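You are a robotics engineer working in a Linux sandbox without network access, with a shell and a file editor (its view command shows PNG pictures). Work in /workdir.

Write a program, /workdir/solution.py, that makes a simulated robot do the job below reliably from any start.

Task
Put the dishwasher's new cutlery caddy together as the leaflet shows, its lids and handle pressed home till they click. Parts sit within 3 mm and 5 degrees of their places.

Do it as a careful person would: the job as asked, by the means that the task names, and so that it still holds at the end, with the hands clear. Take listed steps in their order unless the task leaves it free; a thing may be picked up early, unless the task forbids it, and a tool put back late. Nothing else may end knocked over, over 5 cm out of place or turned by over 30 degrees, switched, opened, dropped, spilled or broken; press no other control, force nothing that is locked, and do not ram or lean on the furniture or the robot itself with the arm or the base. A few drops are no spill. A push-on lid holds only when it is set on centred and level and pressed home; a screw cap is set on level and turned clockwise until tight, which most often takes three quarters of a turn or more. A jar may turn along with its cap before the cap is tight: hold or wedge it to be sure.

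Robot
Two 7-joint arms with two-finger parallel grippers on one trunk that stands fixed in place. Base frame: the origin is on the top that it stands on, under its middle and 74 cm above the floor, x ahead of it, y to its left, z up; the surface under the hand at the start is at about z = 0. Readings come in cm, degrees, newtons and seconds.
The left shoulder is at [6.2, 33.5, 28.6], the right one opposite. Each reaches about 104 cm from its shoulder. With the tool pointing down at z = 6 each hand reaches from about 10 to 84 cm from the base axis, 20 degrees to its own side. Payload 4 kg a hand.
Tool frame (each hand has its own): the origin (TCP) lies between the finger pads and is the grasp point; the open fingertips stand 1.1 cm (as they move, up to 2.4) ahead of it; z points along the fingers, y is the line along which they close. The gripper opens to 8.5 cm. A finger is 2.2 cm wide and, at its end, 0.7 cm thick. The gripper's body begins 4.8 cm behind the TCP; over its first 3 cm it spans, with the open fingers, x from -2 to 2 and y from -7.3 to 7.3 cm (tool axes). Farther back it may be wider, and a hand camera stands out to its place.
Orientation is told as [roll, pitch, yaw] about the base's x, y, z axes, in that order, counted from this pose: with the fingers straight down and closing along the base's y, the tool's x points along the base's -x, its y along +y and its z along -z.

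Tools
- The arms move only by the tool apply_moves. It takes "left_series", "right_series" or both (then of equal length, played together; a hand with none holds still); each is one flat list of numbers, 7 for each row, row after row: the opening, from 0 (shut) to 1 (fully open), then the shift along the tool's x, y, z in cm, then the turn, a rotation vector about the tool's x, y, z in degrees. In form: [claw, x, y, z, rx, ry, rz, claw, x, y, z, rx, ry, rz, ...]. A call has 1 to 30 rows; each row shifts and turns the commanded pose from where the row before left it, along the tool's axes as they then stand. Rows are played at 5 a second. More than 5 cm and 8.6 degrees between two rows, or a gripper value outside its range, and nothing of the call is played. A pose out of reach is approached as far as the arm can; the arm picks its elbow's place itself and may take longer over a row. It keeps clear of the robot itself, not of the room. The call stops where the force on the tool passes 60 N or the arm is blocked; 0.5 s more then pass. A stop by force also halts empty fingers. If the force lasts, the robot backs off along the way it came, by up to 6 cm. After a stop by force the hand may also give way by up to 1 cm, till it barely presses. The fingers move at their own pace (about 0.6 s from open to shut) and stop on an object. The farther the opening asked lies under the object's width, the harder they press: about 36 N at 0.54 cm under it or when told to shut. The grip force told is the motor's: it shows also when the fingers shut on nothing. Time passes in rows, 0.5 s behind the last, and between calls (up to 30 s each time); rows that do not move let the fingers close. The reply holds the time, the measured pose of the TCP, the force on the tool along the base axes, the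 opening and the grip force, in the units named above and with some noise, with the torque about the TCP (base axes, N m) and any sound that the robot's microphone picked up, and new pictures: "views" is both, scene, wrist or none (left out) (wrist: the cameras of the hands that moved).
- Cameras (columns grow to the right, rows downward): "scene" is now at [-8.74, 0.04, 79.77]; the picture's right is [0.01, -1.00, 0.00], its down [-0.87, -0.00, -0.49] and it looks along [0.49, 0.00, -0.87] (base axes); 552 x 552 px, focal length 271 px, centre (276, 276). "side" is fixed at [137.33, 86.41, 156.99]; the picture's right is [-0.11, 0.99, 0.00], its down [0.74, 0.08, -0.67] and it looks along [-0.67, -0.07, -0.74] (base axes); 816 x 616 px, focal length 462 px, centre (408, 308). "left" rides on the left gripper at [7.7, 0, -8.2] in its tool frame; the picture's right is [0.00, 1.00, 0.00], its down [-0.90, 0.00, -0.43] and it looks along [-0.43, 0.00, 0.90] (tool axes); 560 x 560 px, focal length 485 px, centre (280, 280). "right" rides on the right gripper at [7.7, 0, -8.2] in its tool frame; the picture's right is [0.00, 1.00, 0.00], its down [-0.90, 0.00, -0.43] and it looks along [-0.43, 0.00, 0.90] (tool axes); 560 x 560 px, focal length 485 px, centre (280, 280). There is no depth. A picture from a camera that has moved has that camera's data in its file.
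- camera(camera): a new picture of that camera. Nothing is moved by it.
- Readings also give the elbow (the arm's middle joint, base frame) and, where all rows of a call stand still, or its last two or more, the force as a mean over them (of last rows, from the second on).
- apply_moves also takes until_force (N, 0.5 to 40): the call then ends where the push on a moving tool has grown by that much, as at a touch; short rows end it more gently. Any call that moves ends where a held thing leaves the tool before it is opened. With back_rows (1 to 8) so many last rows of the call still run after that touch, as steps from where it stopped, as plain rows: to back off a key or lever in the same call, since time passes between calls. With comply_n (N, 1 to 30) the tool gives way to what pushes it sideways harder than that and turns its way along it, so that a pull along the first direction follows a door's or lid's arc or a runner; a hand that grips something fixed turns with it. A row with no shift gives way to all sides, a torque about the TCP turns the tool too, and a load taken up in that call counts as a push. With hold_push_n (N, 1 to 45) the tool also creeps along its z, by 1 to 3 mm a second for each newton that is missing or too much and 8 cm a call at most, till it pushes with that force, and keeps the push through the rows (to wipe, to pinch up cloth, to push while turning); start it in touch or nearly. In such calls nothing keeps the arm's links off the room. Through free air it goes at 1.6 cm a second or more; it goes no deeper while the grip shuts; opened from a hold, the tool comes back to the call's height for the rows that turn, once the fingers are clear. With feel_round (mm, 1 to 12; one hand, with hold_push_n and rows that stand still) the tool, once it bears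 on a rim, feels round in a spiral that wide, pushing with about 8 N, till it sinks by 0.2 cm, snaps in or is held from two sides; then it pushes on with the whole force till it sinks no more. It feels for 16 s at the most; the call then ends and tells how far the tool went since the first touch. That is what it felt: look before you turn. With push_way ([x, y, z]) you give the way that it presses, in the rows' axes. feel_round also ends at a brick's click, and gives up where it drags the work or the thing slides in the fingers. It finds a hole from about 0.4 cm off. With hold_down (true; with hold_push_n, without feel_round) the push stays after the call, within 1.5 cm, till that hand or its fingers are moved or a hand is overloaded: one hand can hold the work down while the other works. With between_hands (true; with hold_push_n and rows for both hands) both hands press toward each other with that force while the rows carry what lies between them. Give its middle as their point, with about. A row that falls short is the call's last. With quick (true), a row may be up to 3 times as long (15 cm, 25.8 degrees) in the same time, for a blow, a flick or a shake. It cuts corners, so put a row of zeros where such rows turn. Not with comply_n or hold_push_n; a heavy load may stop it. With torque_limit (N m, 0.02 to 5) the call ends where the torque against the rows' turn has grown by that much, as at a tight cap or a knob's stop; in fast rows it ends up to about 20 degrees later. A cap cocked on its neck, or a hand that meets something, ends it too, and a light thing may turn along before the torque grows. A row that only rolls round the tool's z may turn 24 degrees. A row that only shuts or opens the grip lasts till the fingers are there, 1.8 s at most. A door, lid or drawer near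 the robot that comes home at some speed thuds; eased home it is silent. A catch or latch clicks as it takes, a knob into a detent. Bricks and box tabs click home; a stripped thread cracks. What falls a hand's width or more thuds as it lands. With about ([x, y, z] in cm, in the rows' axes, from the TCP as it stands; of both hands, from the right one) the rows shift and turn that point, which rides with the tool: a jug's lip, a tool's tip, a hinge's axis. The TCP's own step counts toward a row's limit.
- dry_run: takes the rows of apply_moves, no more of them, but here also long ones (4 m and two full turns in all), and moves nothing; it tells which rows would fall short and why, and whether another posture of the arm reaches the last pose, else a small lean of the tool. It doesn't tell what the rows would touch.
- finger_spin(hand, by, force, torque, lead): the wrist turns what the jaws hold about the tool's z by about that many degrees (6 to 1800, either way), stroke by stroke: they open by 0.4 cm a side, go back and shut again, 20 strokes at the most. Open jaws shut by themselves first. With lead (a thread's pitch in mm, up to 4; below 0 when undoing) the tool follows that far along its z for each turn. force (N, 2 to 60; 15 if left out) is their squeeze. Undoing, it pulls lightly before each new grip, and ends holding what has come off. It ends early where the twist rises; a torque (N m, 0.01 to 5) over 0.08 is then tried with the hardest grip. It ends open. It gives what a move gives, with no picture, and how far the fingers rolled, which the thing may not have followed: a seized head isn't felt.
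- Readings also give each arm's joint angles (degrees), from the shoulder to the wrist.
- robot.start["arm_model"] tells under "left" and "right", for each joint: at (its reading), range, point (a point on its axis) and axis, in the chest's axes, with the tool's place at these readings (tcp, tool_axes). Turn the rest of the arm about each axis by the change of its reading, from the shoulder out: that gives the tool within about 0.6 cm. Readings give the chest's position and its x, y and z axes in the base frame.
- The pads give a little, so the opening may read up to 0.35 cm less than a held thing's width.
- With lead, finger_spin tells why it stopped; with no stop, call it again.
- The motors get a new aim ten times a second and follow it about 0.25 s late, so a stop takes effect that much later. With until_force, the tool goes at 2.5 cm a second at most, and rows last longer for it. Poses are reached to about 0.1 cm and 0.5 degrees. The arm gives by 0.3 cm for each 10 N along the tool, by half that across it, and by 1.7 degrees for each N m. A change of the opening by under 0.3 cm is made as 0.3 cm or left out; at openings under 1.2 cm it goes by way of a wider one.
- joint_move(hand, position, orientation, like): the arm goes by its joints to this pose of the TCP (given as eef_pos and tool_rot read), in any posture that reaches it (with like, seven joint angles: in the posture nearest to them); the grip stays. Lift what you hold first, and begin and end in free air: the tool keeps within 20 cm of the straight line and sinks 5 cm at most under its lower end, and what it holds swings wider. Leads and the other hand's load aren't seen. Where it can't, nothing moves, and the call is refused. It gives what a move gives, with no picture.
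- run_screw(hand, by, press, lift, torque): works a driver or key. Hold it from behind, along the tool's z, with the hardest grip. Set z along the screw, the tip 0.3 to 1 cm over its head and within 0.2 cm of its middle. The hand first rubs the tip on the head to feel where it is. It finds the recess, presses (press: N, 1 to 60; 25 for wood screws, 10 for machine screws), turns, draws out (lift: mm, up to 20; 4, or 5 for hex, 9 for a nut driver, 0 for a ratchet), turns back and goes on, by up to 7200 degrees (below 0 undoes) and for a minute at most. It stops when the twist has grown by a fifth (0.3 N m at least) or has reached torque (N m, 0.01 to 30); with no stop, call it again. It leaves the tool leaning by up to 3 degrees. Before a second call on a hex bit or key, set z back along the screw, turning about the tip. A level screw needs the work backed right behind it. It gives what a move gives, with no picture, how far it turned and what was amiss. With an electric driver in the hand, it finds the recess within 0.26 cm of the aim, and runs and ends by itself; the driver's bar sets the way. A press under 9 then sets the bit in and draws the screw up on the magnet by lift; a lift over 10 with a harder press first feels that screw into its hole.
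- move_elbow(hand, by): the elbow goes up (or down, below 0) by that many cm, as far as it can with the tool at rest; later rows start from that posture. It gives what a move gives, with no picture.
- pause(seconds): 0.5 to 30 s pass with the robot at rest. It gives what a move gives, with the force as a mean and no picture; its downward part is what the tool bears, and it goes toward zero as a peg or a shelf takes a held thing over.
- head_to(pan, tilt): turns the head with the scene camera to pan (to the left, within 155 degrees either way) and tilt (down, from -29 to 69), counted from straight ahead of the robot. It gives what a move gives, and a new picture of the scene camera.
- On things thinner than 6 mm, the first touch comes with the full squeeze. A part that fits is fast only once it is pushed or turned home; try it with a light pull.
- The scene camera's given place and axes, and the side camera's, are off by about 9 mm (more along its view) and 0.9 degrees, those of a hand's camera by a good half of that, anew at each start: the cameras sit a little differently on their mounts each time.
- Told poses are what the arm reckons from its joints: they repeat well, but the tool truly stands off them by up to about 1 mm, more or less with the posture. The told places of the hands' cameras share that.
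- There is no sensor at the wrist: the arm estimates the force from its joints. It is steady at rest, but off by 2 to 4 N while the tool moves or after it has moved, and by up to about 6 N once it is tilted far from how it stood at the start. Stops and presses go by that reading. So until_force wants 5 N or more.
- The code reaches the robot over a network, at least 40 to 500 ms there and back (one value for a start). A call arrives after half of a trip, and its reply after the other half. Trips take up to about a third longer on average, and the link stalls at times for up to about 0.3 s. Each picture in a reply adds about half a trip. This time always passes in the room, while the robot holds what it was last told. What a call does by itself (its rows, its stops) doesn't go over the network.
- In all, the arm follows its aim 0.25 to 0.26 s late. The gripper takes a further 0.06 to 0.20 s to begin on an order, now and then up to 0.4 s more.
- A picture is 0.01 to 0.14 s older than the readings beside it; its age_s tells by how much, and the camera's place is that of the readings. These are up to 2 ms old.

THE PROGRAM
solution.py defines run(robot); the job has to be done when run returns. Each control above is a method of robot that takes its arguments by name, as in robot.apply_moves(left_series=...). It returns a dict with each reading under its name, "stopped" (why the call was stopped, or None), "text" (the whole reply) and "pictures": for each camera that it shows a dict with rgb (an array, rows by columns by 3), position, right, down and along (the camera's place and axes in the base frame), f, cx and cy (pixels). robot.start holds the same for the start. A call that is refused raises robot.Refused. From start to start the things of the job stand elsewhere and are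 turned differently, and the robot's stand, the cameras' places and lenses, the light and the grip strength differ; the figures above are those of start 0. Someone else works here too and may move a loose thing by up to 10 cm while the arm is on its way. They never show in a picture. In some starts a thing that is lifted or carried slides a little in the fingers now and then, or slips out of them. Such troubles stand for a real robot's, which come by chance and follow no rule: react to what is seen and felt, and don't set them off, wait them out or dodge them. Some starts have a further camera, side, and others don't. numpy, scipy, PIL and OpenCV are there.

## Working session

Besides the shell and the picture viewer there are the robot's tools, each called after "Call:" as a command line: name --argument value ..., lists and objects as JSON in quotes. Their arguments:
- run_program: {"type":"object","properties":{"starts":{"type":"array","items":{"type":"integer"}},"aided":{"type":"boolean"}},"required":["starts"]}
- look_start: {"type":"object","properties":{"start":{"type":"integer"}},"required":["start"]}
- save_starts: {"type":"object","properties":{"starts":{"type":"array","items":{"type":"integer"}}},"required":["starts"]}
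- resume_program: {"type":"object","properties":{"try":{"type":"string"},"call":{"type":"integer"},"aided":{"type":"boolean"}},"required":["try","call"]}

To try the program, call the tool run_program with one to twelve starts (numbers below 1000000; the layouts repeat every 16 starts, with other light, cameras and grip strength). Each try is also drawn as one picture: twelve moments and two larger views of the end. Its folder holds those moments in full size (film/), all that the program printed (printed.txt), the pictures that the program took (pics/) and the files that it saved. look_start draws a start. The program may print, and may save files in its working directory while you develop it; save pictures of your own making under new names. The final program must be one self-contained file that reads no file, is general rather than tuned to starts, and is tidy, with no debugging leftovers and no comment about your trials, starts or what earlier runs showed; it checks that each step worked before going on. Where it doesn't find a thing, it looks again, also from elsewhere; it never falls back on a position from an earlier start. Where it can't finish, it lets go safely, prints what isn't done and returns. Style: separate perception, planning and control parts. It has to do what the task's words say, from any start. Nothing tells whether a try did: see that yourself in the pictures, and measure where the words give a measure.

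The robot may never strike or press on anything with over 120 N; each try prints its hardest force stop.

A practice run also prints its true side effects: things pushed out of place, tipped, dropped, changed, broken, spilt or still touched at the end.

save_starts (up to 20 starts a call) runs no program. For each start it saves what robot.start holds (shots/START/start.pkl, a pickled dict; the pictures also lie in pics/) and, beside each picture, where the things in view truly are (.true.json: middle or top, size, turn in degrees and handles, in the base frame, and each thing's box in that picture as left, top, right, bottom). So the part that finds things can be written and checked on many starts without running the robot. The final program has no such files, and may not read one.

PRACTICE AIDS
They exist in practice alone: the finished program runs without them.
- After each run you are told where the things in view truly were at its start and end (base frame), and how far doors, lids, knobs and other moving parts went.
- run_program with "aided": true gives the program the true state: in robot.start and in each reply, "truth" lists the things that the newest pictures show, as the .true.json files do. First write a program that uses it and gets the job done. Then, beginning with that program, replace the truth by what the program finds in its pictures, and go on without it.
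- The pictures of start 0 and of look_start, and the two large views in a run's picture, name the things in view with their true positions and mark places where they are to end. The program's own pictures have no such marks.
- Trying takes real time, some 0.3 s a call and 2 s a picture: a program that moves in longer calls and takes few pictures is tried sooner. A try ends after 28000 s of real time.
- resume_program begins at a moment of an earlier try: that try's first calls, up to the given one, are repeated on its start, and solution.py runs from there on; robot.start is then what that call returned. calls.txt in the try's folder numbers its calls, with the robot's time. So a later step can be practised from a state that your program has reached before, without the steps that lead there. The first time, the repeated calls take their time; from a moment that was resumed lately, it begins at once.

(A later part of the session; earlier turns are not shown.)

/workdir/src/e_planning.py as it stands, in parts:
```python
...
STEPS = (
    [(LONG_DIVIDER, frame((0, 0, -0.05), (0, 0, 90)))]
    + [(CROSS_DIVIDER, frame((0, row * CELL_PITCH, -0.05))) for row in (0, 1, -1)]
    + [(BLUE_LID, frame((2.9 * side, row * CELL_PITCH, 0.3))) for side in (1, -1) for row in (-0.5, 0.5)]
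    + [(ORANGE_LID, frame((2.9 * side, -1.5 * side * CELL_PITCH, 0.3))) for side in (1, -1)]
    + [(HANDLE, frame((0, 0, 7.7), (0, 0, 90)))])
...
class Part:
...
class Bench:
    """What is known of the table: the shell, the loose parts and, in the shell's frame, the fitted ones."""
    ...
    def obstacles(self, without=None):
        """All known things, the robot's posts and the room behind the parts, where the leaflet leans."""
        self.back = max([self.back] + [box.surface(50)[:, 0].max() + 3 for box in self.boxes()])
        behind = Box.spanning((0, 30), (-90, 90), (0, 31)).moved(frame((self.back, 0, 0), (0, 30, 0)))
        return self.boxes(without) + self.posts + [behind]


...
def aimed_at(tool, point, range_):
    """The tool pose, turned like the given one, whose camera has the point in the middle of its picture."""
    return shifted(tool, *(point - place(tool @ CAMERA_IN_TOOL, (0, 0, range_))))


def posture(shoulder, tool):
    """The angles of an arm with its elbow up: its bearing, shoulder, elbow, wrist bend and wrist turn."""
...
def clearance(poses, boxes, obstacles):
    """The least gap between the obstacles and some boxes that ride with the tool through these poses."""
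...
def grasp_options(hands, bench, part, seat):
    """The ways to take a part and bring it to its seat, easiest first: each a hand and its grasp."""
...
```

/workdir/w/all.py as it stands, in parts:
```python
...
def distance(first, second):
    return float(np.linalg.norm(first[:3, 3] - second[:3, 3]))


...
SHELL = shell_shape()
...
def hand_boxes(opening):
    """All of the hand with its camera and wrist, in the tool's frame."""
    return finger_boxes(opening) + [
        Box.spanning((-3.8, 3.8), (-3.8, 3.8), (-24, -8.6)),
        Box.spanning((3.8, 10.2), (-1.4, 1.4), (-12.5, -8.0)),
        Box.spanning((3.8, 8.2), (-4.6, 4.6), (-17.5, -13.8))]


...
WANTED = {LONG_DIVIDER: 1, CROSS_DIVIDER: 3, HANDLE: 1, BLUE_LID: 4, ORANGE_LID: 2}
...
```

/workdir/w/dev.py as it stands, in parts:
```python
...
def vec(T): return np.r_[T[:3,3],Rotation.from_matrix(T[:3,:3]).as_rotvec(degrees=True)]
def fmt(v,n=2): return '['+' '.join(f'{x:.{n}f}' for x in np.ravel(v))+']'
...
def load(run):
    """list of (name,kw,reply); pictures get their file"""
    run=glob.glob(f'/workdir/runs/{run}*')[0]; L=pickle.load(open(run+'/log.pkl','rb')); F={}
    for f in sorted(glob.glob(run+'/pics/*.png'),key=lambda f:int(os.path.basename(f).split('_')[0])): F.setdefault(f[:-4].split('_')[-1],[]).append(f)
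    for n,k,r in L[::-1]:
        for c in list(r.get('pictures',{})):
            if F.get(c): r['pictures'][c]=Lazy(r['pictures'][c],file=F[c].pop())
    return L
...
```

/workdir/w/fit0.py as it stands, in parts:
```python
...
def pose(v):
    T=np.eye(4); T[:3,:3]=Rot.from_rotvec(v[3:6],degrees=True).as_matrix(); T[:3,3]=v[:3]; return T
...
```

```bash
cd /workdir; cat src/h_job.py; cat w/z_dev.py w/z_trace.py; cat build.sh; cat w/sum.py w/dev.py w/sub.py
```

```text
# ----------------------------------------------------------------------------------------------
# The job
# ----------------------------------------------------------------------------------------------

class Assembly:
    ATTEMPTS = 8

    def __init__(self, robot):
        self.arms = Arms(robot)
        self.bench = self.arms.bench
        self.scout = Scout(self.arms)
        self.origin = None      # where the part that is being fitted was taken from

    # Picking up

    def approach(self, part, seat):
        """Brings a hand to where it sees a part and can go on to take it. Returns it, its grasp and its view."""
        hold = HOLDS[part.shape]
        for limit in (90, 20):
            for hand, grasp in itertools.islice(grasp_options(self.arms.hands, self.bench, part, seat), 8):
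                self.arms.use(hand)
                self.arms.untwist(hand, limit)
                tool = part.pose @ grasp
                overs = [aimed_at(frame(turn=(0, 0, turn)) @ tool, part.pose[:3, 3], hold.range_) for turn in hold.looks]
                over = min(overs, key=lambda pose: strain(hand.shoulder, pose))
                hand.claw = 1.0
                poses = self.arms.way(hand, over, [shifted(tool, z=5), tool])
                if poses:
                    return hand, grasp, hand.move(poses, look=True)
        raise Unreachable(f"the {part.shape.name} is out of reach")

    def pick(self, part, seat):
        shape, hold = part.shape, HOLDS[part.shape]
        stand = (lambda pose: pose) if shape in LIDS else level
        others = self.bench.boxes(without=part)
        hand, grasp, first = self.approach(part, seat)
        sighting = refine(shape, first, part.pose, others)
        if sighting.support < SURE[shape] - 0.12 or abs(wrapped(heading(sighting.pose) - heading(part.pose), 180)) > 15:
            raise Trouble(f"the {shape.name} is not where it was")
        part.pose = turned_like(sighting.pose, part.pose)
        gap = hold.top - hold.tips + 2.5
        hand.claw = hold.opening / 8.5
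        close = shifted(stand(part.pose) @ grasp, z=gap)
        second = hand.move([at_height(close, max(hand.aim[2, 3] - 8, close[2, 3])), close], look=True)
        part.pose = fit_pose(shape, [first, second], part.pose, shape.spread, others, reach=4).pose
        if fit_pose(shape, [second], part.pose, [0.03] * 6, others, reach=3).support < 0.4:
            raise Trouble(f"the {shape.name} has moved")
        tool = stand(part.pose) @ grasp
        hand.move([shifted(tool, z=gap - 1.5)], rest=False)
        if hand.lower(hand.aim[2, 3] - tool[2, 3], force=8):
            raise Trouble(f"the fingers met something over the {shape.name}")
        hand.centre(tool, (0, 0, FINGER_REACH))
        hand.set_opening(0)
        if abs(hand.opening - hold.width) > 0.25:
            hand.set_opening(hold.opening)
            raise Trouble(f"the {shape.name} is not in the fingers")
        self.bench.loose.remove(part)
        hand.load = Part(shape, jaws_aligned(inverse(hand.pose) @ stand(part.pose)))
        hand.lift(4)
        return hand

    # Setting in

    def hover(self, hand, seat):
        """Carries the held part over its seat and measures both there. Returns the tool's pose for the seat."""
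        shape = hand.load.shape
        target, _ = placing(hand.shoulder, self.bench.shell.pose @ seat, hand.load.pose)
        way_round = inverse(self.bench.shell.pose) @ target
        over = shifted(target, z=shape.height - seat[2, 3] + 3.0)
        view = self.arms.travel(hand, [over @ inverse(hand.load.pose)], look=True)
        if abs(hand.opening - HOLDS[shape].width) > 0.25:
            hand.load = None
            raise Trouble(f"the {shape.name} is no longer in the fingers")
        if shape in LIDS:
            hand.load.pose = inverse(hand.pose) @ held_lid(shape, view, hand.pose @ hand.load.pose).pose
        held = [box.moved(hand.pose).grown(0.15) for box in hand.load.boxes()]
        shell = fit_pose(self.bench.shell_shape(), [view], self.bench.shell.pose, (0.1, 0.1, 0.05, 0.05, 0.05, 0.3),
                         held, reach=6)
        if shell.support < 0.6:
            raise Trouble("the caddy has moved")
        self.bench.note_shell(shell.pose)
        return self.bench.shell.pose @ way_round @ inverse(hand.load.pose)

    def come_down(self, hand, goal, gap):
        """Brings the held part's foot to a small gap over the rim, straight above its seat."""
        foot = place(hand.load.pose, (0, 0, -hand.load.shape.height))
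        hand.move([at_height(goal, hand.aim[2, 3])], step=1.0, rest=False)
        if not hand.lower(place(hand.pose, foot)[2] - self.bench.shell.pose[2, 3] - gap):
            hand.centre(goal, foot)

    def feel_in(self, hand, floor, past, pattern, step=0.5):
        """Lowers the tool toward one height, tapping round for the way in until it gets past another."""
        middle, axes = hand.aim, level(hand.aim @ hand.load.pose)[:3, :2]
        for offset in pattern:
            if offset.any():
                hand.lift(0.25)
                hand.move([at_height(shifted(middle, *axes @ offset), hand.aim[2, 3])])
            hand.lower(hand.aim[2, 3] - floor, step=step)
            if hand.pose[2, 3] < past:
                return
        raise Trouble(f"the {hand.load.shape.name} does not go in")

    def set_divider(self, hand, goal):
        shape, home = hand.load.shape, goal[2, 3]
        floor = home - 0.4 if shape is LONG_DIVIDER else home - HOLDS[shape].tips + 0.4
        self.come_down(hand, goal, 0.8)
        self.feel_in(hand, floor, home + DIVIDER_HEIGHT - 1.5, tap_pattern(0.13, 3, 1))
        if hand.pose[2, 3] > floor + 0.5:
            self.feel_in(hand, floor, floor + (0.5 if shape is CROSS_DIVIDER else 2), tap_pattern(0.07, 2, 2))
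        self.let_go(hand, 5)
        hand.set_opening(0)
        hand.lower(hand.aim[2, 3] - self.bench.shell.pose[2, 3])
        proud = place(hand.pose, (0, 0, FINGER_REACH))[2] - self.bench.shell.pose[2, 3]
        hand.lift(5)

    def set_lid(self, hand, goal):
        clicks = hand.clicks
        self.come_down(hand, goal, 0.3)
        self.feel_in(hand, goal[2, 3] - 0.6, goal[2, 3] + 0.33, tap_pattern(0.1, 3, 2), step=0.2)
        self.press_home(hand, clicks)

    def set_handle(self, hand, goal):
        clicks = hand.clicks
        self.come_down(hand, goal, 0.8)
        self.feel_in(hand, goal[2, 3] - 1, goal[2, 3] + 1.2, tap_pattern(0.17, 3, 1), step=0.3)
        self.press_home(hand, clicks)

    def press_home(self, hand, clicks):
        for force in (25, 40, 40):
            if hand.clicks == clicks:
                hand.lower(2.5, force, step=0.15)
        if hand.clicks == clicks:
            raise Trouble(f"the {hand.load.shape.name} did not click")
        self.let_go(hand, 5)

    def let_go(self, hand, rise):
        hand.relax()
        opening, hand.load = HOLDS[hand.load.shape].opening, None
        hand.set_opening(opening)
        hand.lift(rise)

    # The steps

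    def holder(self):
        return next((hand for hand in self.arms.hands if hand.load), None)

    def fit_part(self, shape, seat):
        hand = self.holder()
        if hand is None:
            parts = [part for part in self.bench.loose if part.shape is shape]
            if not parts:
                raise Trouble(f"no {shape.name} was found")
            part = min(parts, key=lambda part: distance(part.pose, self.bench.shell.pose @ seat))
            self.origin = part.pose
            hand = self.pick(part, seat)
        goal = self.hover(hand, seat)
        (self.set_lid if shape in LIDS else self.set_handle if shape is HANDLE else self.set_divider)(hand, goal)
        self.bench.fitted.append(Part(shape, seat))
        self.scout.seated(self.scout.view_caddy(hand), shape, seat)

    def recover(self):
        """Takes the working hand clear and finds the caddy and, unless one is held, the loose parts anew."""
        spots = [hand.pose[:2, 3] for hand in self.arms.out]
        for hand in self.arms.out:
            hand.lift(max(0.0, 26 - hand.pose[2, 3]))
        holder = self.holder()
        self.scout.view_caddy(self.arms.other(holder) if holder else (self.arms.out or self.arms.hands)[0])
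        if not holder:
            self.scout.survey(spots)

    def run(self):
        self.scout.find_shell(ROUGH_SHELL, ROUGH_RISES)
        for hand in self.arms.hands:
            self.scout.calibrate(hand)
        self.scout.survey()
        self.fit_all()

    def fit_all(self):
        while len(self.bench.fitted) < len(STEPS):
            step = len(self.bench.fitted)
            for attempt in range(2):
                try:
                    if attempt:
                        self.recover()
                    if len(self.bench.fitted) == step:
                        self.fit_part(*STEPS[step])
                    break
                except Trouble as trouble:
                    print("Trouble:", trouble)
            else:
                raise Trouble("giving up")
        self.arms.use(None)


def run(robot):
    Assembly(robot).run()


# ================= development only =================
import pickle as _pickle, time as _time
np.set_printoptions(precision=2, suppress=True, linewidth=200)
def vec(T): return np.r_[T[:3,3],Rotation.from_matrix(T[:3,:3]).as_rotvec(degrees=True)]
def fmt(v,n=2): return '['+' '.join(f'{x:.{n}f}' for x in np.ravel(v))+']'
class Recorder:
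    def __init__(s, robot):
        s._r=robot; s.start=robot.start; s.Refused=robot.Refused; s.log=[]; s.n=0; s.last=robot.start; s._keep('start',{},robot.start); s.truth=robot.start.get('truth')
        s.seen={}
    def _keep(s,name,kw,r):
        q=dict(r); q['pictures']={c:{k:v for k,v in p.items() if k!='rgb'} for c,p in (r.get('pictures') or {}).items()}
        s.log.append((name,kw,q))
    def __getattr__(s,name):
        f=getattr(s._r,name)
        def call(**kw):
            s.n+=1
            try: r=f(**kw)
            except s.Refused as e:
                s.log.append((name,kw,{'refused':str(e)})); print('   !! refused',s.n,name,e); raise
            s._keep(name,kw,r); s.last=r
            if r.get('truth'): s.truth=r['truth']
            extra={k:v for k,v in r.items() if not k.startswith(('left_','right_','chest','head','pict','stopped')) and k not in('t','text','truth') and 'joints allow' not in k}
            if name!='dry_run' and (extra or (r.get('stopped') and 'as much as was asked' not in r['stopped'])): print('   !!',s.n,r.get('t'),r.get('stopped'),extra)
            return r
        return call
    def save(s): _pickle.dump(s.log,open('log.pkl','wb'))
REC=None
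def true_of(name,p):
    c=[t for t in (REC.truth or []) if name.split()[0] in t['name'] and name.split()[-1] in t['name']]
    return min(c,key=lambda t:np.linalg.norm(np.array(t['centre'][:2])-p[:2])) if c else None
def show(h,tag,name=None):
    s=f'   #{REC.n} t={REC.last.get("t")} {tag} {h.side[0]} {fmt(h.pose[:3,3])} rot{REC.last.get(h.side+"_tool_rot")} F{fmt(h.force,1)} o={h.opening}'
    t=name and true_of(name,h.pose[:3,3])
    if t: s+=f' | true {t["centre"]} yaw {t["yaw"]} tilt {t["tilt"]} rel {fmt(place(inverse(h.pose),t["centre"]))}'
    print(s)
if 'run' in globals(): _run=run
def run(robot):
    global REC
    import sys, traceback
    REC=Recorder(robot); t0=_time.time(); out=sys.stdout; sys.stdout=open('trace.txt','w',buffering=1)
    try: (experiment if 'experiment' in globals() else _run)(REC)
    except BaseException as e: traceback.print_exc(file=sys.stdout); print('EXC',repr(e),file=out)
    finally: sys.stdout=out; REC.save(); print('calls',REC.n,'real',round(_time.time()-t0),'cpu',round(_time.process_time()))
import sys as _sys
def _wrap(owner,name,after):
    f=getattr(owner,name) if owner else globals()[name]
    def g(*a,**k):
        r=f(*a,**k)
        after(r,*a,**k); return r
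    setattr(owner,name,g) if owner else globals().__setitem__(name,g)
def _nm(h): return h.load.shape.name if h.load else None
def _fit(r,shape,views,guess,*a,**k):
    c=_sys._getframe(2).f_code.co_name
    if c not in ('refine','<listcomp>','<genexpr>','best','<lambda>'): print(f'      #{REC.n} fit[{c}] {shape.name} {r.support:.2f}/{r.points} d{fmt(vec(inverse(guess)@r.pose))} at{fmt(r.pose[:3,3])}')
_wrap(None,'fit_pose',_fit)
def _ref(r,shape,view,rough,*a,**k):
    if _sys._getframe(2).f_code.co_name not in ('search','<listcomp>') or r.support>.58: print(f'      #{REC.n} refine {shape.name} {r.support:.2f}/{r.points} at{fmt(r.pose[:3,3])} h{heading(r.pose):.1f} t{tilt(r.pose):.1f}')
_wrap(None,'refine',_ref)
_wrap(None,'held_lid',lambda r,s,v,e: print(f'      #{REC.n} held {s.name} {r.support:.2f}/{r.points} d{fmt(vec(inverse(e)@r.pose))}'))
_wrap(None,'calibrate_camera',lambda r,*a: print('   mount',fmt(vec(r[0])),'shell',fmt(vec(r[1])),'misfit %.2f'%r[2],len(a[0])))
_wrap(Hand,'lower',lambda r,h,d,force=6,**k: show(h,f'lower({d:.2f},{force}) {"HIT" if r else "free"}',_nm(h)))
_wrap(Hand,'lift',lambda r,h,d,**k: d>.5 and show(h,f'lift({d:.1f})',_nm(h)))
_wrap(Hand,'untwist',lambda r,h: print('   untwist',h.side,h.joints))
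_wrap(Hand,'set_opening',lambda r,h,d: show(h,f'opening({d:.1f})',_nm(h)))
_wrap(Hand,'centre',lambda r,h,g,p: show(h,f'centre err{fmt((place(h.pose,p)-place(g,p))[:2])} rot{fmt(turn_between(g,h.pose),1)}',_nm(h)))
_wrap(Assembly,'hover',lambda r,s,h,*a: (show(h,'hover',_nm(h)),print('      grip',fmt(vec(h.load.pose@FINGERS_DOWN)),h.joints,'goal',fmt(r[:3,3]))))
_wrap(Assembly,'pick',lambda h,s,*a: print('      grip',fmt(vec(h.load.pose@FINGERS_DOWN)),h.joints))
_wrap(Scout,'survey',lambda r,s,*a: print('   survey #',REC.n,[(p.shape.name,fmt(p.pose[:3,3],1)) for p in s.bench.loose]))
def _state(s):
    _pickle.dump(dict(call=REC.n,mounts=[h.mount for h in s.arms.hands],out=[h.side for h in s.arms.out],shell=s.bench.shell.pose,back=s.bench.back,loose=[(p.shape.name,p.pose) for p in s.bench.loose],fitted=[(p.shape.name,p.pose) for p in s.bench.fitted]),open(f'state{REC.n}.pkl','wb'))
_fp=Assembly.fit_part
def _fit_part(s,shape,seat): print('==',shape.name,fmt(seat[:3,3]),'#',REC.n,'t',REC.last.get('t')); _state(s); return _fp(s,shape,seat)
Assembly.fit_part=_fit_part
def restore(robot,state):
    st=_pickle.loads(state); a=Assembly(robot); S={s.name:s for s in WANTED}
    for h,m in zip(a.arms.hands,st['mounts']): h.mount=m; h.claw=min(1,h.opening/8.5)
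    a.arms.out=[h for h in a.arms.hands if h.side in st['out']]
    a.bench.shell=Part(SHELL,st['shell']); a.bench.back=st['back']
    a.bench.loose=[Part(S[n],p) for n,p in st['loose']]; a.bench.fitted=[Part(S[n],p) for n,p in st['fitted']]
    return a
#!/bin/sh
# build.sh final | dev | exp FILE
cd /workdir
case $1 in
 final) cat src/*.py > solution.py;;
 dev) cat src/*.py w/z_dev.py w/z_trace.py > solution.py;;
 exp) cat src/*.py w/z_dev.py $2 > solution.py;;
esac
python3 -m py_compile solution.py && wc -l solution.py
import sys,re,glob
# compact summary of traces: per step the slide, taps, sounds, troubles
V="-v" in sys.argv
for run in sys.argv[1:]:
  for d in sorted(glob.glob(f'/workdir/runs/{run}*')):
    T=open(d+'/trace.txt').read().split('\n'); print('##',d.split('/')[-1],' '.join(re.findall(r'misfit \S+ \d','\n'.join(T))).replace('misfit ',''),'untwists',sum('untwist' in l for l in T))
    steps=[[]]
    for l in T:
        if l.startswith('=='): steps.append([])
        steps[-1].append(l)
    for s in steps:
        o=''
        if s and s[0].startswith('=='): o=s[0][3:9]+' '+s[0].split('] ')[1].split(' t')[0].replace('# ','#')
        rel=lambda l:np.array(re.search(r'rel \[(.*?)\]',l).group(1).split(),float)
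        import numpy as np
        a=[l for l in s if 'lift(4.0)' in l and 'rel' in l]; b=[l for l in s if ' hover ' in l and 'rel' in l]
        if a and b:
            dd=rel(b[-1])-rel(a[0]); o+=f" {a[0].split()[3]} slide {dd[0]:.1f},{dd[2]:.1f} tilt {re.search(r'tilt (\d+)',b[-1]).group(1)}"
        n=sum(('HIT' in l and ',6)' in l) for l in s); o+=f' taps {n}' if n else ''
        o+=''.join(' '+m for l in s for m in re.findall(r"'heard': '(.*?)'",l))
        for k,t in (('refine','r'),('fit\\[pick\\]','p'),('held','h'),('fit\\[hover\\]','v'),('fit\\[seated\\]','s')):
            v=[m for l in s for m in re.findall(k+r' [a-z ]+ (\d\.\d\d)',l)]
            if v and s[0].startswith('=='): o+=f' {t}'+'/'.join(x[1:] if x[0]=='0' else '1' for x in v[:3])
        o+=''.join('\n      '+l.strip()[:150] for l in s if l.startswith('Trouble') or 'Error' in l or ('!!' in l and 'as much as was asked' not in l))
        if o and (V or "\n" in o or re.search(r"taps ([3-9]|\d\d)|slide \S+,0\.[2-9]|slide -?0\.[2-9]|tilt [2-9]| [rpvh]\.[0-6]| s\.[0-5]",o)): print("  ",o)
import glob,pickle,json,sys,time,os
import numpy as np, cv2
from PIL import Image
np.set_printoptions(precision=3,suppress=True,linewidth=170)
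exec(compile(''.join(open(f).read() for f in sorted(glob.glob('/workdir/src/*.py'))),'/workdir/w/all.py','exec')); open('/workdir/w/all.py','w').write(''.join(open(f).read() for f in sorted(glob.glob('/workdir/src/*.py'))))
def toolpose(r,h):
    T=frame(r[h+'_eef_pos']); T[:3,:3]=Rotation.from_euler('xyz',r[h+'_tool_rot'],degrees=True).as_matrix()@np.diag([-1.,1,-1]); return T
def vec(T): return np.r_[T[:3,3],Rotation.from_matrix(T[:3,:3]).as_rotvec(degrees=True)]
def fmt(v,n=2): return '['+' '.join(f'{x:.{n}f}' for x in np.ravel(v))+']'
class Lazy(dict):
    def __missing__(s,k):
        if k=='rgb': return np.array(Image.open(s['file']).convert('RGB'))
        raise KeyError(k)
def load(run):
    """list of (name,kw,reply); pictures get their file"""
    run=glob.glob(f'/workdir/runs/{run}*')[0]; L=pickle.load(open(run+'/log.pkl','rb')); F={}
    for f in sorted(glob.glob(run+'/pics/*.png'),key=lambda f:int(os.path.basename(f).split('_')[0])): F.setdefault(f[:-4].split('_')[-1],[]).append(f)
    for n,k,r in L[::-1]:
        for c in list(r.get('pictures',{})):
            if F.get(c): r['pictures'][c]=Lazy(r['pictures'][c],file=F[c].pop())
    return L
def mkview(r,h=None,mount=np.eye(4)):
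    h=h or [c for c in r['pictures'] if c in('left','right')][0]
    if isinstance(mount,dict): mount=mount[h]
    q=r['pictures'][h]; p=dict(q,rgb=q['rgb']); R=np.column_stack([p['right'],p['down'],p['along']])@CAMERA_IN_TOOL[:3,:3].T
    p['position']=np.array(r[h+'_eef_pos'])+R@CAMERA_IN_TOOL[:3,3]
    T=toolpose(r,h); return View(p,mount,[b.grown(.15).moved(T) for b in finger_boxes(r[h+'_opening'])])
def draw(view,items,screens=(),zoom=None,size=500,label=''):
    im=view.rgb.astype(np.uint8)[...,::-1]
    al=[visible_outline(view,s,p,screens) for s,p in items]
    px=np.vstack([a[1] for a in al]) if al else np.zeros((0,2))
    H=im.shape[0]
    if zoom is None and len(px): lo,hi=px.min(0),px.max(0); c=(lo+hi)/2; w=max((hi-lo).max()*1.15,60)
    elif zoom is None or zoom=='all': c=np.array(im.shape[1::-1])/2; w=im.shape[1]
    else: c=np.array(zoom[:2]); w=zoom[2]
    k=size/w*(-1 if H==560 else 1); M=np.array([[k,0,size/2-k*c[0]],[0,k,size/2-k*c[1]]])
    o=cv2.warpAffine(np.ascontiguousarray(im),M,(size,size),flags=cv2.INTER_CUBIC)
    for (s,p),(pts,pix,n) in zip(items,al):
        off,cl=find_edges(view,s.colour,pix,n,2.5)
        for q,e,c_ in zip(pix,off,cl):
            q=q@M[:,:2].T+M[:,2]; cv2.circle(o,tuple(np.round(q*16).astype(int)),16,(0,255,0) if abs(e)<1 and c_>.4 else (255,0,255),-1,cv2.LINE_AA,4)
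    cv2.putText(o,label,(3,14),0,0.45,(0,255,255),1)
    return o
def sheet(ims,cols,out='/workdir/w/a.png'):
    ims=list(ims)
    while len(ims)%cols: ims.append(np.zeros_like(ims[0]))
    cv2.imwrite(out,np.vstack([np.hstack(ims[i:i+cols]) for i in range(0,len(ims),cols)]))
def profile_edges(view,colour,pose,a,b,side,thr=.25):
    """edges along the line a->b (part frame), averaged over +-side"""
    a,b,side=map(lambda x:np.array(x,float),(a,b,side)); n=int(np.linalg.norm(b-a)/.004); t=np.linspace(0,1,n)
    P=a+t[None,:,None]*(b-a)+np.linspace(-1,1,9)[:,None,None]*side
    pr=view.sample(view.channel(colour),view.pixels(place(pose,P))).mean(0); g=ndimage.gaussian_filter1d(pr,6,order=1)
    k=[i for i in range(1,n-1) if abs(g[i])>thr*abs(g).max() and abs(g[i])>=abs(g[i-1]) and abs(g[i])>abs(g[i+1])]
    ax=np.argmax(abs(b-a)); return ' '.join(f"{(a+t[i]*(b-a))[ax]:.3f}{'^' if g[i]>0 else 'v'}" for i in k)
def rectview(view,pose,eu,ev,ur,vr,size=500,gam=1,grid=.5):
    k=size/(ur[1]-ur[0]); u,v=np.meshgrid(ur[0]+np.arange(size)/k,vr[1]-np.arange(int((vr[1]-vr[0])*k))/k)
    q=view.pixels(place(pose,u[...,None]*np.array(eu)+v[...,None]*np.array(ev))).astype(np.float32)
    im=cv2.remap(view.rgb,q[...,0],q[...,1],cv2.INTER_CUBIC).clip(0,255); im=(255*(im/255)**gam).astype(np.uint8)[...,::-1].copy(); ov=im.copy()
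    for a in np.arange(np.ceil(ur[0]/grid)*grid,ur[1],grid):
        x=int(round((a-ur[0])*k)); cv2.line(ov,(x,0),(x,9999),(0,255,255),1); [cv2.putText(i,f'{a:g}',(x+2,12),0,.35,(255,255,0),1) for i in (im,ov)]
    for a in np.arange(np.ceil(vr[0]/grid)*grid,vr[1],grid):
        y=int(round((vr[1]-a)*k)); cv2.line(ov,(0,y),(9999,y),(0,255,255),1); [cv2.putText(i,f'{a:g}',(2,y-2),0,.35,(255,255,0),1) for i in (im,ov)]
    return cv2.addWeighted(im,.75,ov,.25,0)
def sub(f,a,b,n=1):
    f='/workdir/src/'+f if '/' not in f else f
    s=open(f).read(); assert a in s,(f,a); open(f,'w').write(s.replace(a,b) if n==0 else s.replace(a,b,n))
def cut(f,a,b,new):
    f='/workdir/src/'+f if '/' not in f else f
    s=open(f).read(); i=s.index(a); j=s.index(b,i) if b else len(s); open(f,'w').write(s[:i]+new+s[j:])
A,B,C,P,K,S,J='a_geometry.py','b_models.py','c_perception.py','e_planning.py','f_control.py','g_scout.py','h_job.py'
```

```bash
cd /workdir; for s in 19 28 31 29 27; do echo "#### $s"; grep -n "survey #" runs/017_start$s/trace.txt | head -1 | cut -c1-700; tail -22 runs/017_start$s/trace.txt | grep -v "^ *File\|^    [a-z^ ]" | cut -c1-260; done
```

```text
#### 19
31:   survey # 56 [('blue lid', '[35.4 15.2 1.7]'), ('blue lid', '[32.7 27.1 1.7]'), ('orange lid', '[20.7 -4.9 1.6]'), ('blue lid', '[42.3 28.8 1.6]'), ('blue lid', '[17.1 30.7 1.2]'), ('long divider', '[37.8 -38.0 9.9]'), ('cross divider', '[26.6 -29.2 9.9]'), ('cross divider', '[26.6 -38.7 9.9]'), ('handle', '[45.1 -36.0 11.0]'), ('orange lid', '[17.7 -22.4 1.3]'), ('cross divider', '[26.6 -47.8 9.9]')]
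Trouble: the blue lid is out of reach
   survey # 222 [('orange lid', '[17.7 -22.5 1.3]'), ('orange lid', '[20.7 -4.8 1.5]'), ('blue lid', '[17.2 30.7 1.2]'), ('handle', '[45.1 -36.0 11.0]')]
== blue lid [-2.90 2.95 0.30] # 222 t 512.6
Trouble: the blue lid is out of reach
Traceback (most recent call last):
<run_path>.Trouble: giving up
#### 28
31:   survey # 37 [('blue lid', '[34.1 19.0 1.4]'), ('orange lid', '[20.8 4.0 1.4]'), ('blue lid', '[19.1 37.8 1.5]'), ('blue lid', '[38.3 42.0 1.3]'), ('blue lid', '[40.8 31.8 1.4]'), ('long divider', '[37.7 -27.9 9.9]'), ('cross divider', '[26.5 -19.1 9.9]'), ('cross divider', '[26.5 -37.7 9.9]'), ('cross divider', '[26.5 -28.6 9.9]'), ('handle', '[45.0 -25.9 11.0]'), ('orange lid', '[14.4 -18.0 0.8]')]
   survey # 146 [('blue lid', '[34.2 19.0 1.4]'), ('orange lid', '[20.8 4.0 1.5]'), ('blue lid', '[40.8 31.7 1.4]'), ('blue lid', '[19.1 37.7 1.5]'), ('blue lid', '[38.3 42.0 1.3]'), ('handle', '[45.0 -25.9 11.0]'), ('orange lid', '[14.5 -18.0 0.7]')]
== blue lid [2.90 -2.95 0.30] # 146 t 286.3
Trouble: the blue lid is out of reach
Traceback (most recent call last):
<run_path>.Trouble: giving up
#### 31
31:   survey # 37 [('blue lid', '[35.6 23.0 1.6]'), ('orange lid', '[24.1 4.5 1.5]'), ('blue lid', '[40.5 35.5 1.6]'), ('blue lid', '[16.7 41.8 1.1]'), ('blue lid', '[29.7 36.7 1.6]'), ('long divider', '[37.7 -28.0 9.9]'), ('cross divider', '[26.5 -19.2 9.9]'), ('cross divider', '[26.5 -37.7 9.9]'), ('cross divider', '[26.5 -28.7 9.9]'), ('handle', '[45.0 -26.0 11.0]'), ('orange lid', '[14.0 -14.2 0.7]')]
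Trouble: the orange lid is out of reach
   survey # 222 [('orange lid', '[24.1 4.5 1.5]'), ('handle', '[21.8 26.4 11.0]'), ('orange lid', '[13.9 -14.3 0.7]')]
== orange lid [2.90 -8.85 0.30] # 222 t 434.6
Trouble: the orange lid is out of reach
Traceback (most recent call last):
<run_path>.Trouble: giving up
#### 29
30:   survey # 36 [('blue lid', '[39.3 26.6 1.4]'), ('blue lid', '[34.1 14.4 1.5]'), ('orange lid', '[24.8 -6.1 1.6]'), ('blue lid', '[30.6 31.5 1.4]'), ('blue lid', '[18.2 30.0 1.1]'), ('long divider', '[37.6 -38.0 9.9]'), ('cross divider', '[26.5 -29.1 9.9]'), ('cross divider', '[26.5 -38.6 9.9]'), ('cross divider', '[26.4 -47.6 9.9]'), ('handle', '[44.9 -36.0 11.0]'), ('orange lid', '[12.8 -21.8 0.6]')]
   #188 t=395.4 lower(2.30,8) free r [18.30 30.15 4.22] rot[2.3, -3.0, 162.7] F[0.9 -1.6 0.5] o=2.03
   #190 t=397.8 centre err[0.01 -0.00] rot[-0.1 0.0 0.1] r [18.16 30.10 4.25] rot[2.2, -3.0, 162.7] F[0.8 1.1 1.9] o=2.03
   #191 t=399.1 opening(0.0) r [18.17 30.10 4.25] rot[2.2, -3.0, 162.7] F[0.9 1.4 2.4] o=0.52
   #192 t=400.5 lift(4.0) r [18.19 30.10 8.29] rot[2.2, -3.0, 162.7] F[2.2 0.1 0.2] o=0.49 | true [18.2, 30.0, 5.7] yaw -107.0 tilt 9 rel [0.17 -0.01 2.59]
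   !! 195 402.2 None {'right hand out of reach, approached as far as the arm can': 'row 2 (row 2: the arm would meet the other arm; short by 2.4 cm and 0.0 degrees)'}
Trouble: the right arm did not get to its goal (out of reach)
   !! 196 403.2 None {'right hand out of reach, approached as far as the arm can': 'row 1 (row 1: the arm would meet the other arm; short by 1.4 cm and 0.0 degrees)'}
Trouble: the right arm did not get to its goal (out of reach)
Traceback (most recent call last):
<run_path>.Trouble: giving up
#### 27
29:   survey # 37 [('blue lid', '[35.4 9.6 1.5]'), ('orange lid', '[22.4 0.8 1.5]'), ('blue lid', '[31.3 28.2 1.5]'), ('blue lid', '[17.4 30.4 1.2]'), ('blue lid', '[42.5 30.0 1.3]'), ('long divider', '[37.7 -38.0 9.9]'), ('cross divider', '[26.5 -38.7 9.9]'), ('cross divider', '[26.5 -29.2 9.9]'), ('cross divider', '[26.5 -47.7 9.9]'), ('handle', '[45.0 -36.0 11.0]'), ('orange lid', '[25.2 -22.5 1.6]')]
   #386 t=721.5 lower(2.51,6) HIT l [38.70 -19.18 14.74] rot[0.2, -0.5, -179.8] F[-1.4 -0.1 1.9] o=0.47 | true [38.7, -19.2, 12.6] yaw -90.0 tilt 0 rel [0.02 0.01 2.14]
   #389 t=725.0 lower(2.52,6) HIT l [38.74 -18.73 14.74] rot[0.2, -0.1, -179.3] F[-0.8 1.3 2.3] o=0.47 | true [38.8, -18.7, 12.6] yaw -89.0 tilt 0 rel [0.06 -0.04 2.14]
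   #392 t=728.6 lower(2.52,6) HIT l [39.04 -19.11 14.73] rot[0.2, -0.1, -179.8] F[-1.0 -1.4 1.2] o=0.47 | true [39.1, -19.1, 12.6] yaw -90.0 tilt 0 rel [0.06 -0.02 2.13]
   #395 t=732.2 lower(2.51,6) HIT l [39.15 -18.78 14.73] rot[0.2, -0.1, -179.8] F[-1.3 1.9 0.6] o=0.47 | true [39.2, -18.8, 12.6] yaw -90.0 tilt 0 rel [0.05 0.01 2.13]
   #398 t=735.6 lower(2.51,6) HIT l [38.62 -19.13 14.74] rot[0.2, -0.5, -179.8] F[-1.6 0.5 2.9] o=0.47 | true [38.7, -19.1, 12.6] yaw -90.0 tilt 0 rel [0.10 -0.04 2.14]
   #401 t=739.1 lower(2.52,6) HIT l [38.64 -18.78 14.73] rot[0.2, -0.1, -179.8] F[0.2 0.6 2.8] o=0.47 | true [38.7, -18.8, 12.6] yaw -90.0 tilt 0 rel [0.06 0.01 2.13]
   #404 t=742.7 lower(2.51,6) HIT l [39.21 -19.07 14.75] rot[0.2, -0.1, -179.3] F[0.6 -1.2 0.2] o=0.47 | true [39.3, -19.1, 12.6] yaw -89.0 tilt 0 rel [0.09 0.02 2.15]
   #407 t=746.2 lower(2.53,6) HIT l [39.13 -18.76 14.73] rot[0.2, -0.1, -179.8] F[-0.3 -1.4 0.6] o=0.47 | true [39.2, -18.8, 12.6] yaw -90.0 tilt 0 rel [0.07 0.03 2.13]
Trouble: the orange lid does not go in
Traceback (most recent call last):
<run_path>.Trouble: giving up
```

```bash
cd /workdir; cat > w/st.py <<'E'
exec(open('/workdir/w/dev.py').read())
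class FH:
    def __init__(s,side,start):
        s.side=side; m=start['arm_model'][side]; s.shoulder=np.add(start['chest position'],m['point'][1])
def state(run,call=None):
    d=glob.glob(f'/workdir/runs/{run}*')[0]; L=load(run)
    fs=sorted(glob.glob(d+'/state*.pkl'),key=lambda f:int(f.split('state')[-1][:-4]))
    st=pickle.load(open(fs[-1] if call is None else d+f'/state{call}.pkl','rb'))
    hands=[FH(s,L[0][2]) for s in('left','right')]; b=Bench([h.shoulder for h in hands]); S={s.name:s for s in WANTED}
    b.shell=Part(SHELL,st['shell']); b.back=st['back']; b.loose=[Part(S[n],p) for n,p in st['loose']]; b.fitted=[Part(S[n],p) for n,p in st['fitted']]
    return L,hands,b,st
E
cat > w/t1.py <<'E'
exec(open('/workdir/w/st.py').read())
for s in (19,28,31):
    L,hands,b,st=state(f'017_start{s}')
    shape,seat=STEPS[len(b.fitted)]
    part=min([p for p in b.loose if p.shape is shape],key=lambda p:distance(p.pose,b.shell.pose@seat))
    print(s,shape.name,fmt(vec(part.pose)),'shell',fmt(vec(b.shell.pose)),[fmt(h.shoulder) for h in hands],b.back)
    opts=list(grasp_options(hands,b,part,seat)); print(' options',len(opts))
    for h,g in opts[:8]:
        tool=part.pose@g; over=aimed_at(tool,part.pose[:3,3],23)
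        print('  ',h.side,fmt(posture(h.shoulder,tool),0),fmt(posture(h.shoulder,over),0),'clr over',round(clearance([over],hand_boxes(8.5),b.obstacles()),2),fmt(over[:3,3]))
    for n,k,r in L[st['call']+1:][:14]:
        print('     ',n,[(kk,str(v)[:200]) for kk,v in r.items() if 'short' in kk or 'refus' in kk])
E
python3 w/t1.py; grep -n "Trouble" -B12 runs/017_start27/trace.txt | head -30 | cut -c1-250
```

```text
19 blue lid [17.15 30.67 1.18 -7.75 -5.16 84.24] shell [35.99 -10.02 10.37 0.00 0.00 0.01] ['[6.32 33.42 28.57]', '[6.16 -33.51 28.57]'] 49.241206292300284
 options 0
28 blue lid [34.16 18.99 1.42 0.44 0.07 5.73] shell [36.00 0.07 10.38 0.00 0.00 0.14] ['[5.99 33.55 28.59]', '[5.92 -33.52 28.59]'] 48.83542518885601
 options 0
31 orange lid [24.09 4.47 1.50 0.06 0.36 -88.07] shell [35.92 0.22 10.30 0.00 0.00 -0.34] ['[5.96 33.54 28.58]', '[5.72 -33.45 28.58]'] 48.80072047291663
 options 0
222-      grip [-0.00 0.00 2.60 -0.00 0.31 0.00] [62.4, 51.4, -16.6, 71.3, 14.5, 59.8, -60.3]
223-      #244 held orange lid 0.90/76 d[0.06 0.00 0.06 -0.01 -0.12 0.18]
224-      #244 fit[hover] shell 0.68/67 d[0.02 -0.06 0.00 -0.00 0.00 0.18] at[35.76 -9.96 10.38]
225-   #244 t=463.0 hover l [38.73 -18.78 16.76] rot[0.0, -0.6, -180.0] F[0.1 1.1 -0.6] o=0.47 | true [38.8, -18.8, 14.6] yaw 90.0 tilt 0 rel [0.09 0.02 2.16]
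226-      grip [0.06 -0.00 2.53 -0.01 0.44 -0.18] [51.6, 48.9, -13.4, 58.3, 10.0, 74.1, -63.3] goal [38.67 -18.79 13.21]
227-   #246 t=466.1 lower(2.78,6) free l [38.73 -18.84 13.97] rot[0.0, -0.6, -180.0] F[0.4 2.4 0.8] o=0.47 | true [38.8, -18.8, 11.8] yaw 90.0 tilt 0 rel [0.09 -0.04 2.17]
228-   #246 t=466.1 centre err[0.05 -0.05] rot[-0.0 -0.2 0.2] l [38.73 -18.84 13.97] rot[0.0, -0.6, -180.0] F[0.4 2.4 0.8] o=0.47 | true [38.8, -18.8, 11.8] yaw 90.0 tilt 0 rel [0.09 -0.04 2.17]
229-   #247 t=468.3 lower(1.38,6) HIT l [38.64 -18.83 13.15] rot[0.0, -0.6, -180.0] F[-0.3 1.8 2.3] o=0.47 | true [38.7, -18.8, 11.0] yaw 90.0 tilt 0 rel [0.08 -0.03 2.15]
230-   #248 t=471.4 lower(2.50,25) HIT l [38.66 -18.87 13.15] rot[0.0, -0.6, -180.0] F[-1.3 1.4 1.5] o=0.47 | true [38.7, -18.9, 11.0] yaw 90.0 tilt 0 rel [0.06 0.03 2.15]
231-   !! 249 475.4 None {'heard': 'snap'}
232-   #249 t=475.4 lower(2.50,40) free l [38.72 -18.90 13.00] rot[0.5, -0.2, -180.0] F[-6.4 11.6 35.2] o=0.47 | true [38.7, -18.9, 10.8] yaw 90.0 tilt 0 rel [-0.01 -0.02 2.20]
233-   #251 t=478.0 opening(2.0) l [38.73 -18.93 13.02] rot[0.3, -0.2, 180.0] F[0.9 0.3 0.6] o=2.0
234:Trouble: the left arm did not get to its goal (out of reach)
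--
279-   #374 t=707.1 lower(2.49,6) HIT l [38.65 -19.06 14.74] rot[0.2, -0.6, -179.3] F[1.0 0.9 2.7] o=0.47 | true [38.7, -19.0, 12.6] yaw -89.0 tilt 1 rel [0.07 -0.07 2.14]
280-   #377 t=710.8 lower(2.52,6) HIT l [38.55 -18.85 14.73] rot[0.3, -0.1, -179.8] F[-1.8 1.0 0.9] o=0.47 | true [38.6, -18.8, 12.6] yaw -90.0 tilt 0 rel [0.05 -0.06 2.13]
281-   #380 t=714.4 lower(2.51,6) HIT l [39.24 -18.95 14.73] rot[0.3, -0.1, -179.8] F[-0.1 0.7 0.5] o=0.47 | true [39.3, -18.9, 12.6] yaw -90.0 tilt 0 rel [0.06 -0.06 2.13]
282-   #383 t=717.9 lower(2.51,6) HIT l [39.22 -18.85 14.73] rot[0.3, -0.1, -179.8] F[-0.9 0.6 -0.5] o=0.47 | true [39.3, -18.8, 12.6] yaw -90.0 tilt 0 rel [0.08 -0.06 2.13]
283-   #386 t=721.5 lower(2.51,6) HIT l [38.70 -19.18 14.74] rot[0.2, -0.5, -179.8] F[-1.4 -0.1 1.9] o=0.47 | true [38.7, -19.2, 12.6] yaw -90.0 tilt 0 rel [0.02 0.01 2.14]
284-   #389 t=725.0 lower(2.52,6) HIT l [38.74 -18.73 14.74] rot[0.2, -0.1, -179.3] F[-0.8 1.3 2.3] o=0.47 | true [38.8, -18.7, 12.6] yaw -89.0 tilt 0 rel [0.06 -0.04 2.14]
285-   #392 t=728.6 lower(2.52,6) HIT l [39.04 -19.11 14.73] rot[0.2, -0.1, -179.8] F[-1.0 -1.4 1.2] o=0.47 | true [39.1, -19.1, 12.6] yaw -90.0 tilt 0 rel [0.06 -0.02 2.13]
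286-   #395 t=732.2 lower(2.51,6) HIT l [39.15 -18.78 14.73] rot[0.2, -0.1, -179.8] F[-1.3 1.9 0.6] o=0.47 | true [39.2, -18.8, 12.6] yaw -90.0 tilt 0 rel [0.05 0.01 2.13]
287-   #398 t=735.6 lower(2.51,6) HIT l [38.62 -19.13 14.74] rot[0.2, -0.5, -179.8] F[-1.6 0.5 2.9] o=0.47 | true [38.7, -19.1, 12.6] yaw -90.0 tilt 0 rel [0.10 -0.04 2.14]
288-   #401 t=739.1 lower(2.52,6) HIT l [38.64 -18.78 14.73] rot[0.2, -0.1, -179.8] F[0.2 0.6 2.8] o=0.47 | true [38.7, -18.8, 12.6] yaw -90.0 tilt 0 rel [0.06 0.01 2.13]
289-   #404 t=742.7 lower(2.51,6) HIT l [39.21 -19.07 14.75] rot[0.2, -0.1, -179.3] F[0.6 -1.2 0.2] o=0.47 | true [39.3, -19.1, 12.6] yaw -89.0 tilt 0 rel [0.09 0.02 2.15]
290-   #407 t=746.2 lower(2.53,6) HIT l [39.13 -18.76 14.73] rot[0.2, -0.1, -179.8] F[-0.3 -1.4 0.6] o=0.47 | true [39.2, -18.8, 12.6] yaw -90.0 tilt 0 rel [0.07 0.03 2.13]
291:Trouble: the orange lid does not go in
292-Traceback (most recent call last):
293-  File "solution.py", line 1268, in run
294-    try: (experiment if 'experiment' in globals() else _run)(REC)
```

```bash
cd /workdir; for r in 016_start18 017_start23 017_start25 017_start17 013_start0 012_start0 015_start0; do echo "## $r"; grep -n "left the tool" -B4 -A1 runs/$r/trace.txt | cut -c1-220; done; ls runs/017_start25 runs/017_start25/pics | tr '\n' ' '; sed -n 245,256p runs/017_start27/calls.txt | cut -c1-200
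```

```text
## 016_start18
78-   #93 t=196.3 centre err[-0.04 0.05] rot[0.0 0.1 -0.1] l [26.40 -23.60 8.82] rot[0.0, 0.1, 179.8] F[-0.6 -0.1 -0.1] o=2.2
79-   #94 t=197.7 opening(0.0) l [26.39 -23.82 8.84] rot[0.7, 0.1, 179.9] F[0.4 -3.9 0.1] o=0.4
80-   #95 t=198.9 lift(4.0) l [26.45 -23.54 12.83] rot[0.0, 0.1, 179.9] F[0.1 1.2 -0.8] o=0.4 | true [26.5, -23.6, 9.3] yaw -90.0 tilt 0 rel [0.04 0.06 3.53]
81-      grip [0.05 0.00 -1.06 -0.00 -0.10 -0.00] [59.7, 50.5, -22.6, 65.1, 18.8, 67.7, -81.7]
82:   !! 97 200.5 stopped in row 5 (left hand): the held thing left the tool; the commanded pose is now the measured one {}
83-Trouble: the cross divider slipped out of the fingers
## 017_start23
92-      #125 fit[pick] cross divider 0.88/118 d[0.00 -0.00 -0.01 -0.00 -0.00 -0.00] at[26.54 -23.62 9.87]
93-   #127 t=271.5 lower(4.40,8) free r [26.67 -23.71 8.98] rot[-0.1, -11.8, -179.9] F[0.7 1.5 2.7] o=2.2
94-   #128 t=272.5 centre err[0.02 0.04] rot[0.1 0.3 -0.2] r [26.73 -23.58 9.01] rot[-0.1, -11.7, -179.9] F[2.0 1.4 1.1] o=2.2
95-   #129 t=273.7 opening(0.0) r [26.72 -23.77 8.98] rot[0.5, -11.8, 179.9] F[3.0 -2.9 1.1] o=0.4
96:   !! 130 275.1 stopped in row 3 (right hand): the held thing left the tool; the commanded pose is now the measured one {}
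97-Trouble: the cross divider slipped out of the fingers
## 017_start25
110-   #124 t=247.2 centre err[0.01 0.04] rot[-0.0 -0.3 -0.1] r [26.75 -37.58 9.08] rot[0.0, -18.3, -179.9] F[-0.7 -0.2 1.6] o=2.24
111-   #125 t=248.4 opening(0.0) r [26.77 -37.78 9.05] rot[0.6, -18.2, 179.8] F[0.2 -5.4 -0.3] o=0.42
112-   #126 t=249.7 lift(4.0) r [26.78 -37.62 13.09] rot[0.0, -18.0, -180.0] F[1.5 -1.9 -3.2] o=0.42 | true [26.5, -37.7, 9.4] yaw -90.0 tilt 0 rel [0.87 0.08 3.60]
113-      grip [-0.58 0.00 -0.68 -0.00 18.20 0.00] [9.9, 18.7, 23.3, 128.5, -3.9, 52.0, 16.5]
114:   !! 128 252.2 stopped in row 10 (right hand): the held thing left the tool; the commanded pose is now the measured one {'heard': 'thud'}
115-Trouble: the cross divider slipped out of the fingers
## 017_start17
168-   #176 t=399.6 centre err[0.02 0.03] rot[-0.1 0.2 -0.3] r [21.94 36.90 4.37] rot[0.3, 12.5, -92.3] F[-1.1 2.4 1.3] o=1.96
169-   #177 t=400.9 opening(0.0) r [21.93 36.89 4.36] rot[0.3, 12.5, -92.8] F[-1.1 2.4 0.5] o=0.48
170-   #178 t=402.4 lift(4.0) r [21.91 36.88 8.34] rot[0.3, 12.4, -92.8] F[-0.1 2.4 -0.4] o=0.48 | true [21.9, 37.3, 5.9] yaw 177.0 tilt 0 rel [-0.11 -0.04 2.47]
171-      grip [-0.19 0.00 2.74 -0.00 -12.22 -0.00] [83.4, 59.2, 18.6, 53.9, -21.7, 57.4, 21.9]
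172:   !! 180 405.5 stopped in row 10 (right hand): the held thing left the tool; the commanded pose is now the measured one {'heard': 'thud'}
173-Trouble: the blue lid slipped out of the fingers
## 013_start0
## 012_start0
191-   #170 t=312.8 centre err[0.03 -0.02] rot[0.3 0.0 0.3] l [31.38 38.92 4.39] rot[-0.2, -5.9, 153.7] F[0.4 0.1 0.5] o=2.01
192-   #171 t=313.9 opening(0.0) l [31.38 38.92 4.38] rot[-0.2, -5.9, 153.7] F[0.3 0.2 0.7] o=0.48
193-   #172 t=315.1 lift(4.0) l [31.40 38.92 8.46] rot[-0.2, -5.9, 153.7] F[-0.2 -0.1 -0.2] o=0.48 | true [31.2, 39.0, 6.0] yaw -116.0 tilt 0 rel [0.04 0.03 2.47]
194-      grip [0.06 0.00 2.75 9.37 -0.00 179.76] [-10.0, 21.4, -1.0, 133.7, 7.9, 29.9, 28.3]
195:   !! 174 317.3 stopped in row 8 (left hand): the held thing left the tool; the commanded pose is now the measured one {'heard': 'thud'}
196-Traceback (most recent call last):
## 015_start0
runs/017_start25: calls.txt film film.png log.pkl pics printed.txt solution.py state119.pkl state139.pkl state39.pkl state65.pkl state86.pkl trace.txt  runs/017_start25/pics: 000_left.json 000_left.png 000_right.json 000_right.png 000_scene.json 000_scene.png 000_side.json 000_side.png 005_left.json 005_left.png 009_left.json 009_left.png 011_left.json 011_left.png 014_left.json 014_left.png 016_left.json 016_left.png 019_left.json 019_left.png 024_right.json 024_right.png 027_right.json 027_right.png 029_right.json 029_right.png 032_right.json 032_right.png 034_right.json 034_right.png 040_left.json 040_left.png 044_left.json 044_left.png 050_right.json 050_right.png 053_right.json 053_right.png 056_right.json 056_right.png 058_right.json 058_right.png 068_right.json 068_right.png 085_right.json 085_right.png 087_right.json 087_right.png 089_right.json 089_right.png 097_right.json 097_right.png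 110_right.json 110_right.png 112_right.json 112_right.png 114_right.json 114_right.png 120_right.json 120_right.png 147_right.json 147_right.png 150_right.json 150_right.png 151_right.json 151_right.png 158_right.json 158_right.png 161_right.json 161_right.png 163_right.json 163_right.png 168_left.json 168_left.png 171_left.json 171_left.png 245 464.2 s apply_moves
246 466.1 s apply_moves
247 468.3 s apply_moves
248 471.4 s apply_moves
249 475.4 s apply_moves
250 476.5 s apply_moves
251 478.0 s apply_moves
252 479.4 s apply_moves
253 481.5 s apply_moves
254 481.7 s dry_run
255 484.2 s apply_moves
256 484.5 s dry_run
```

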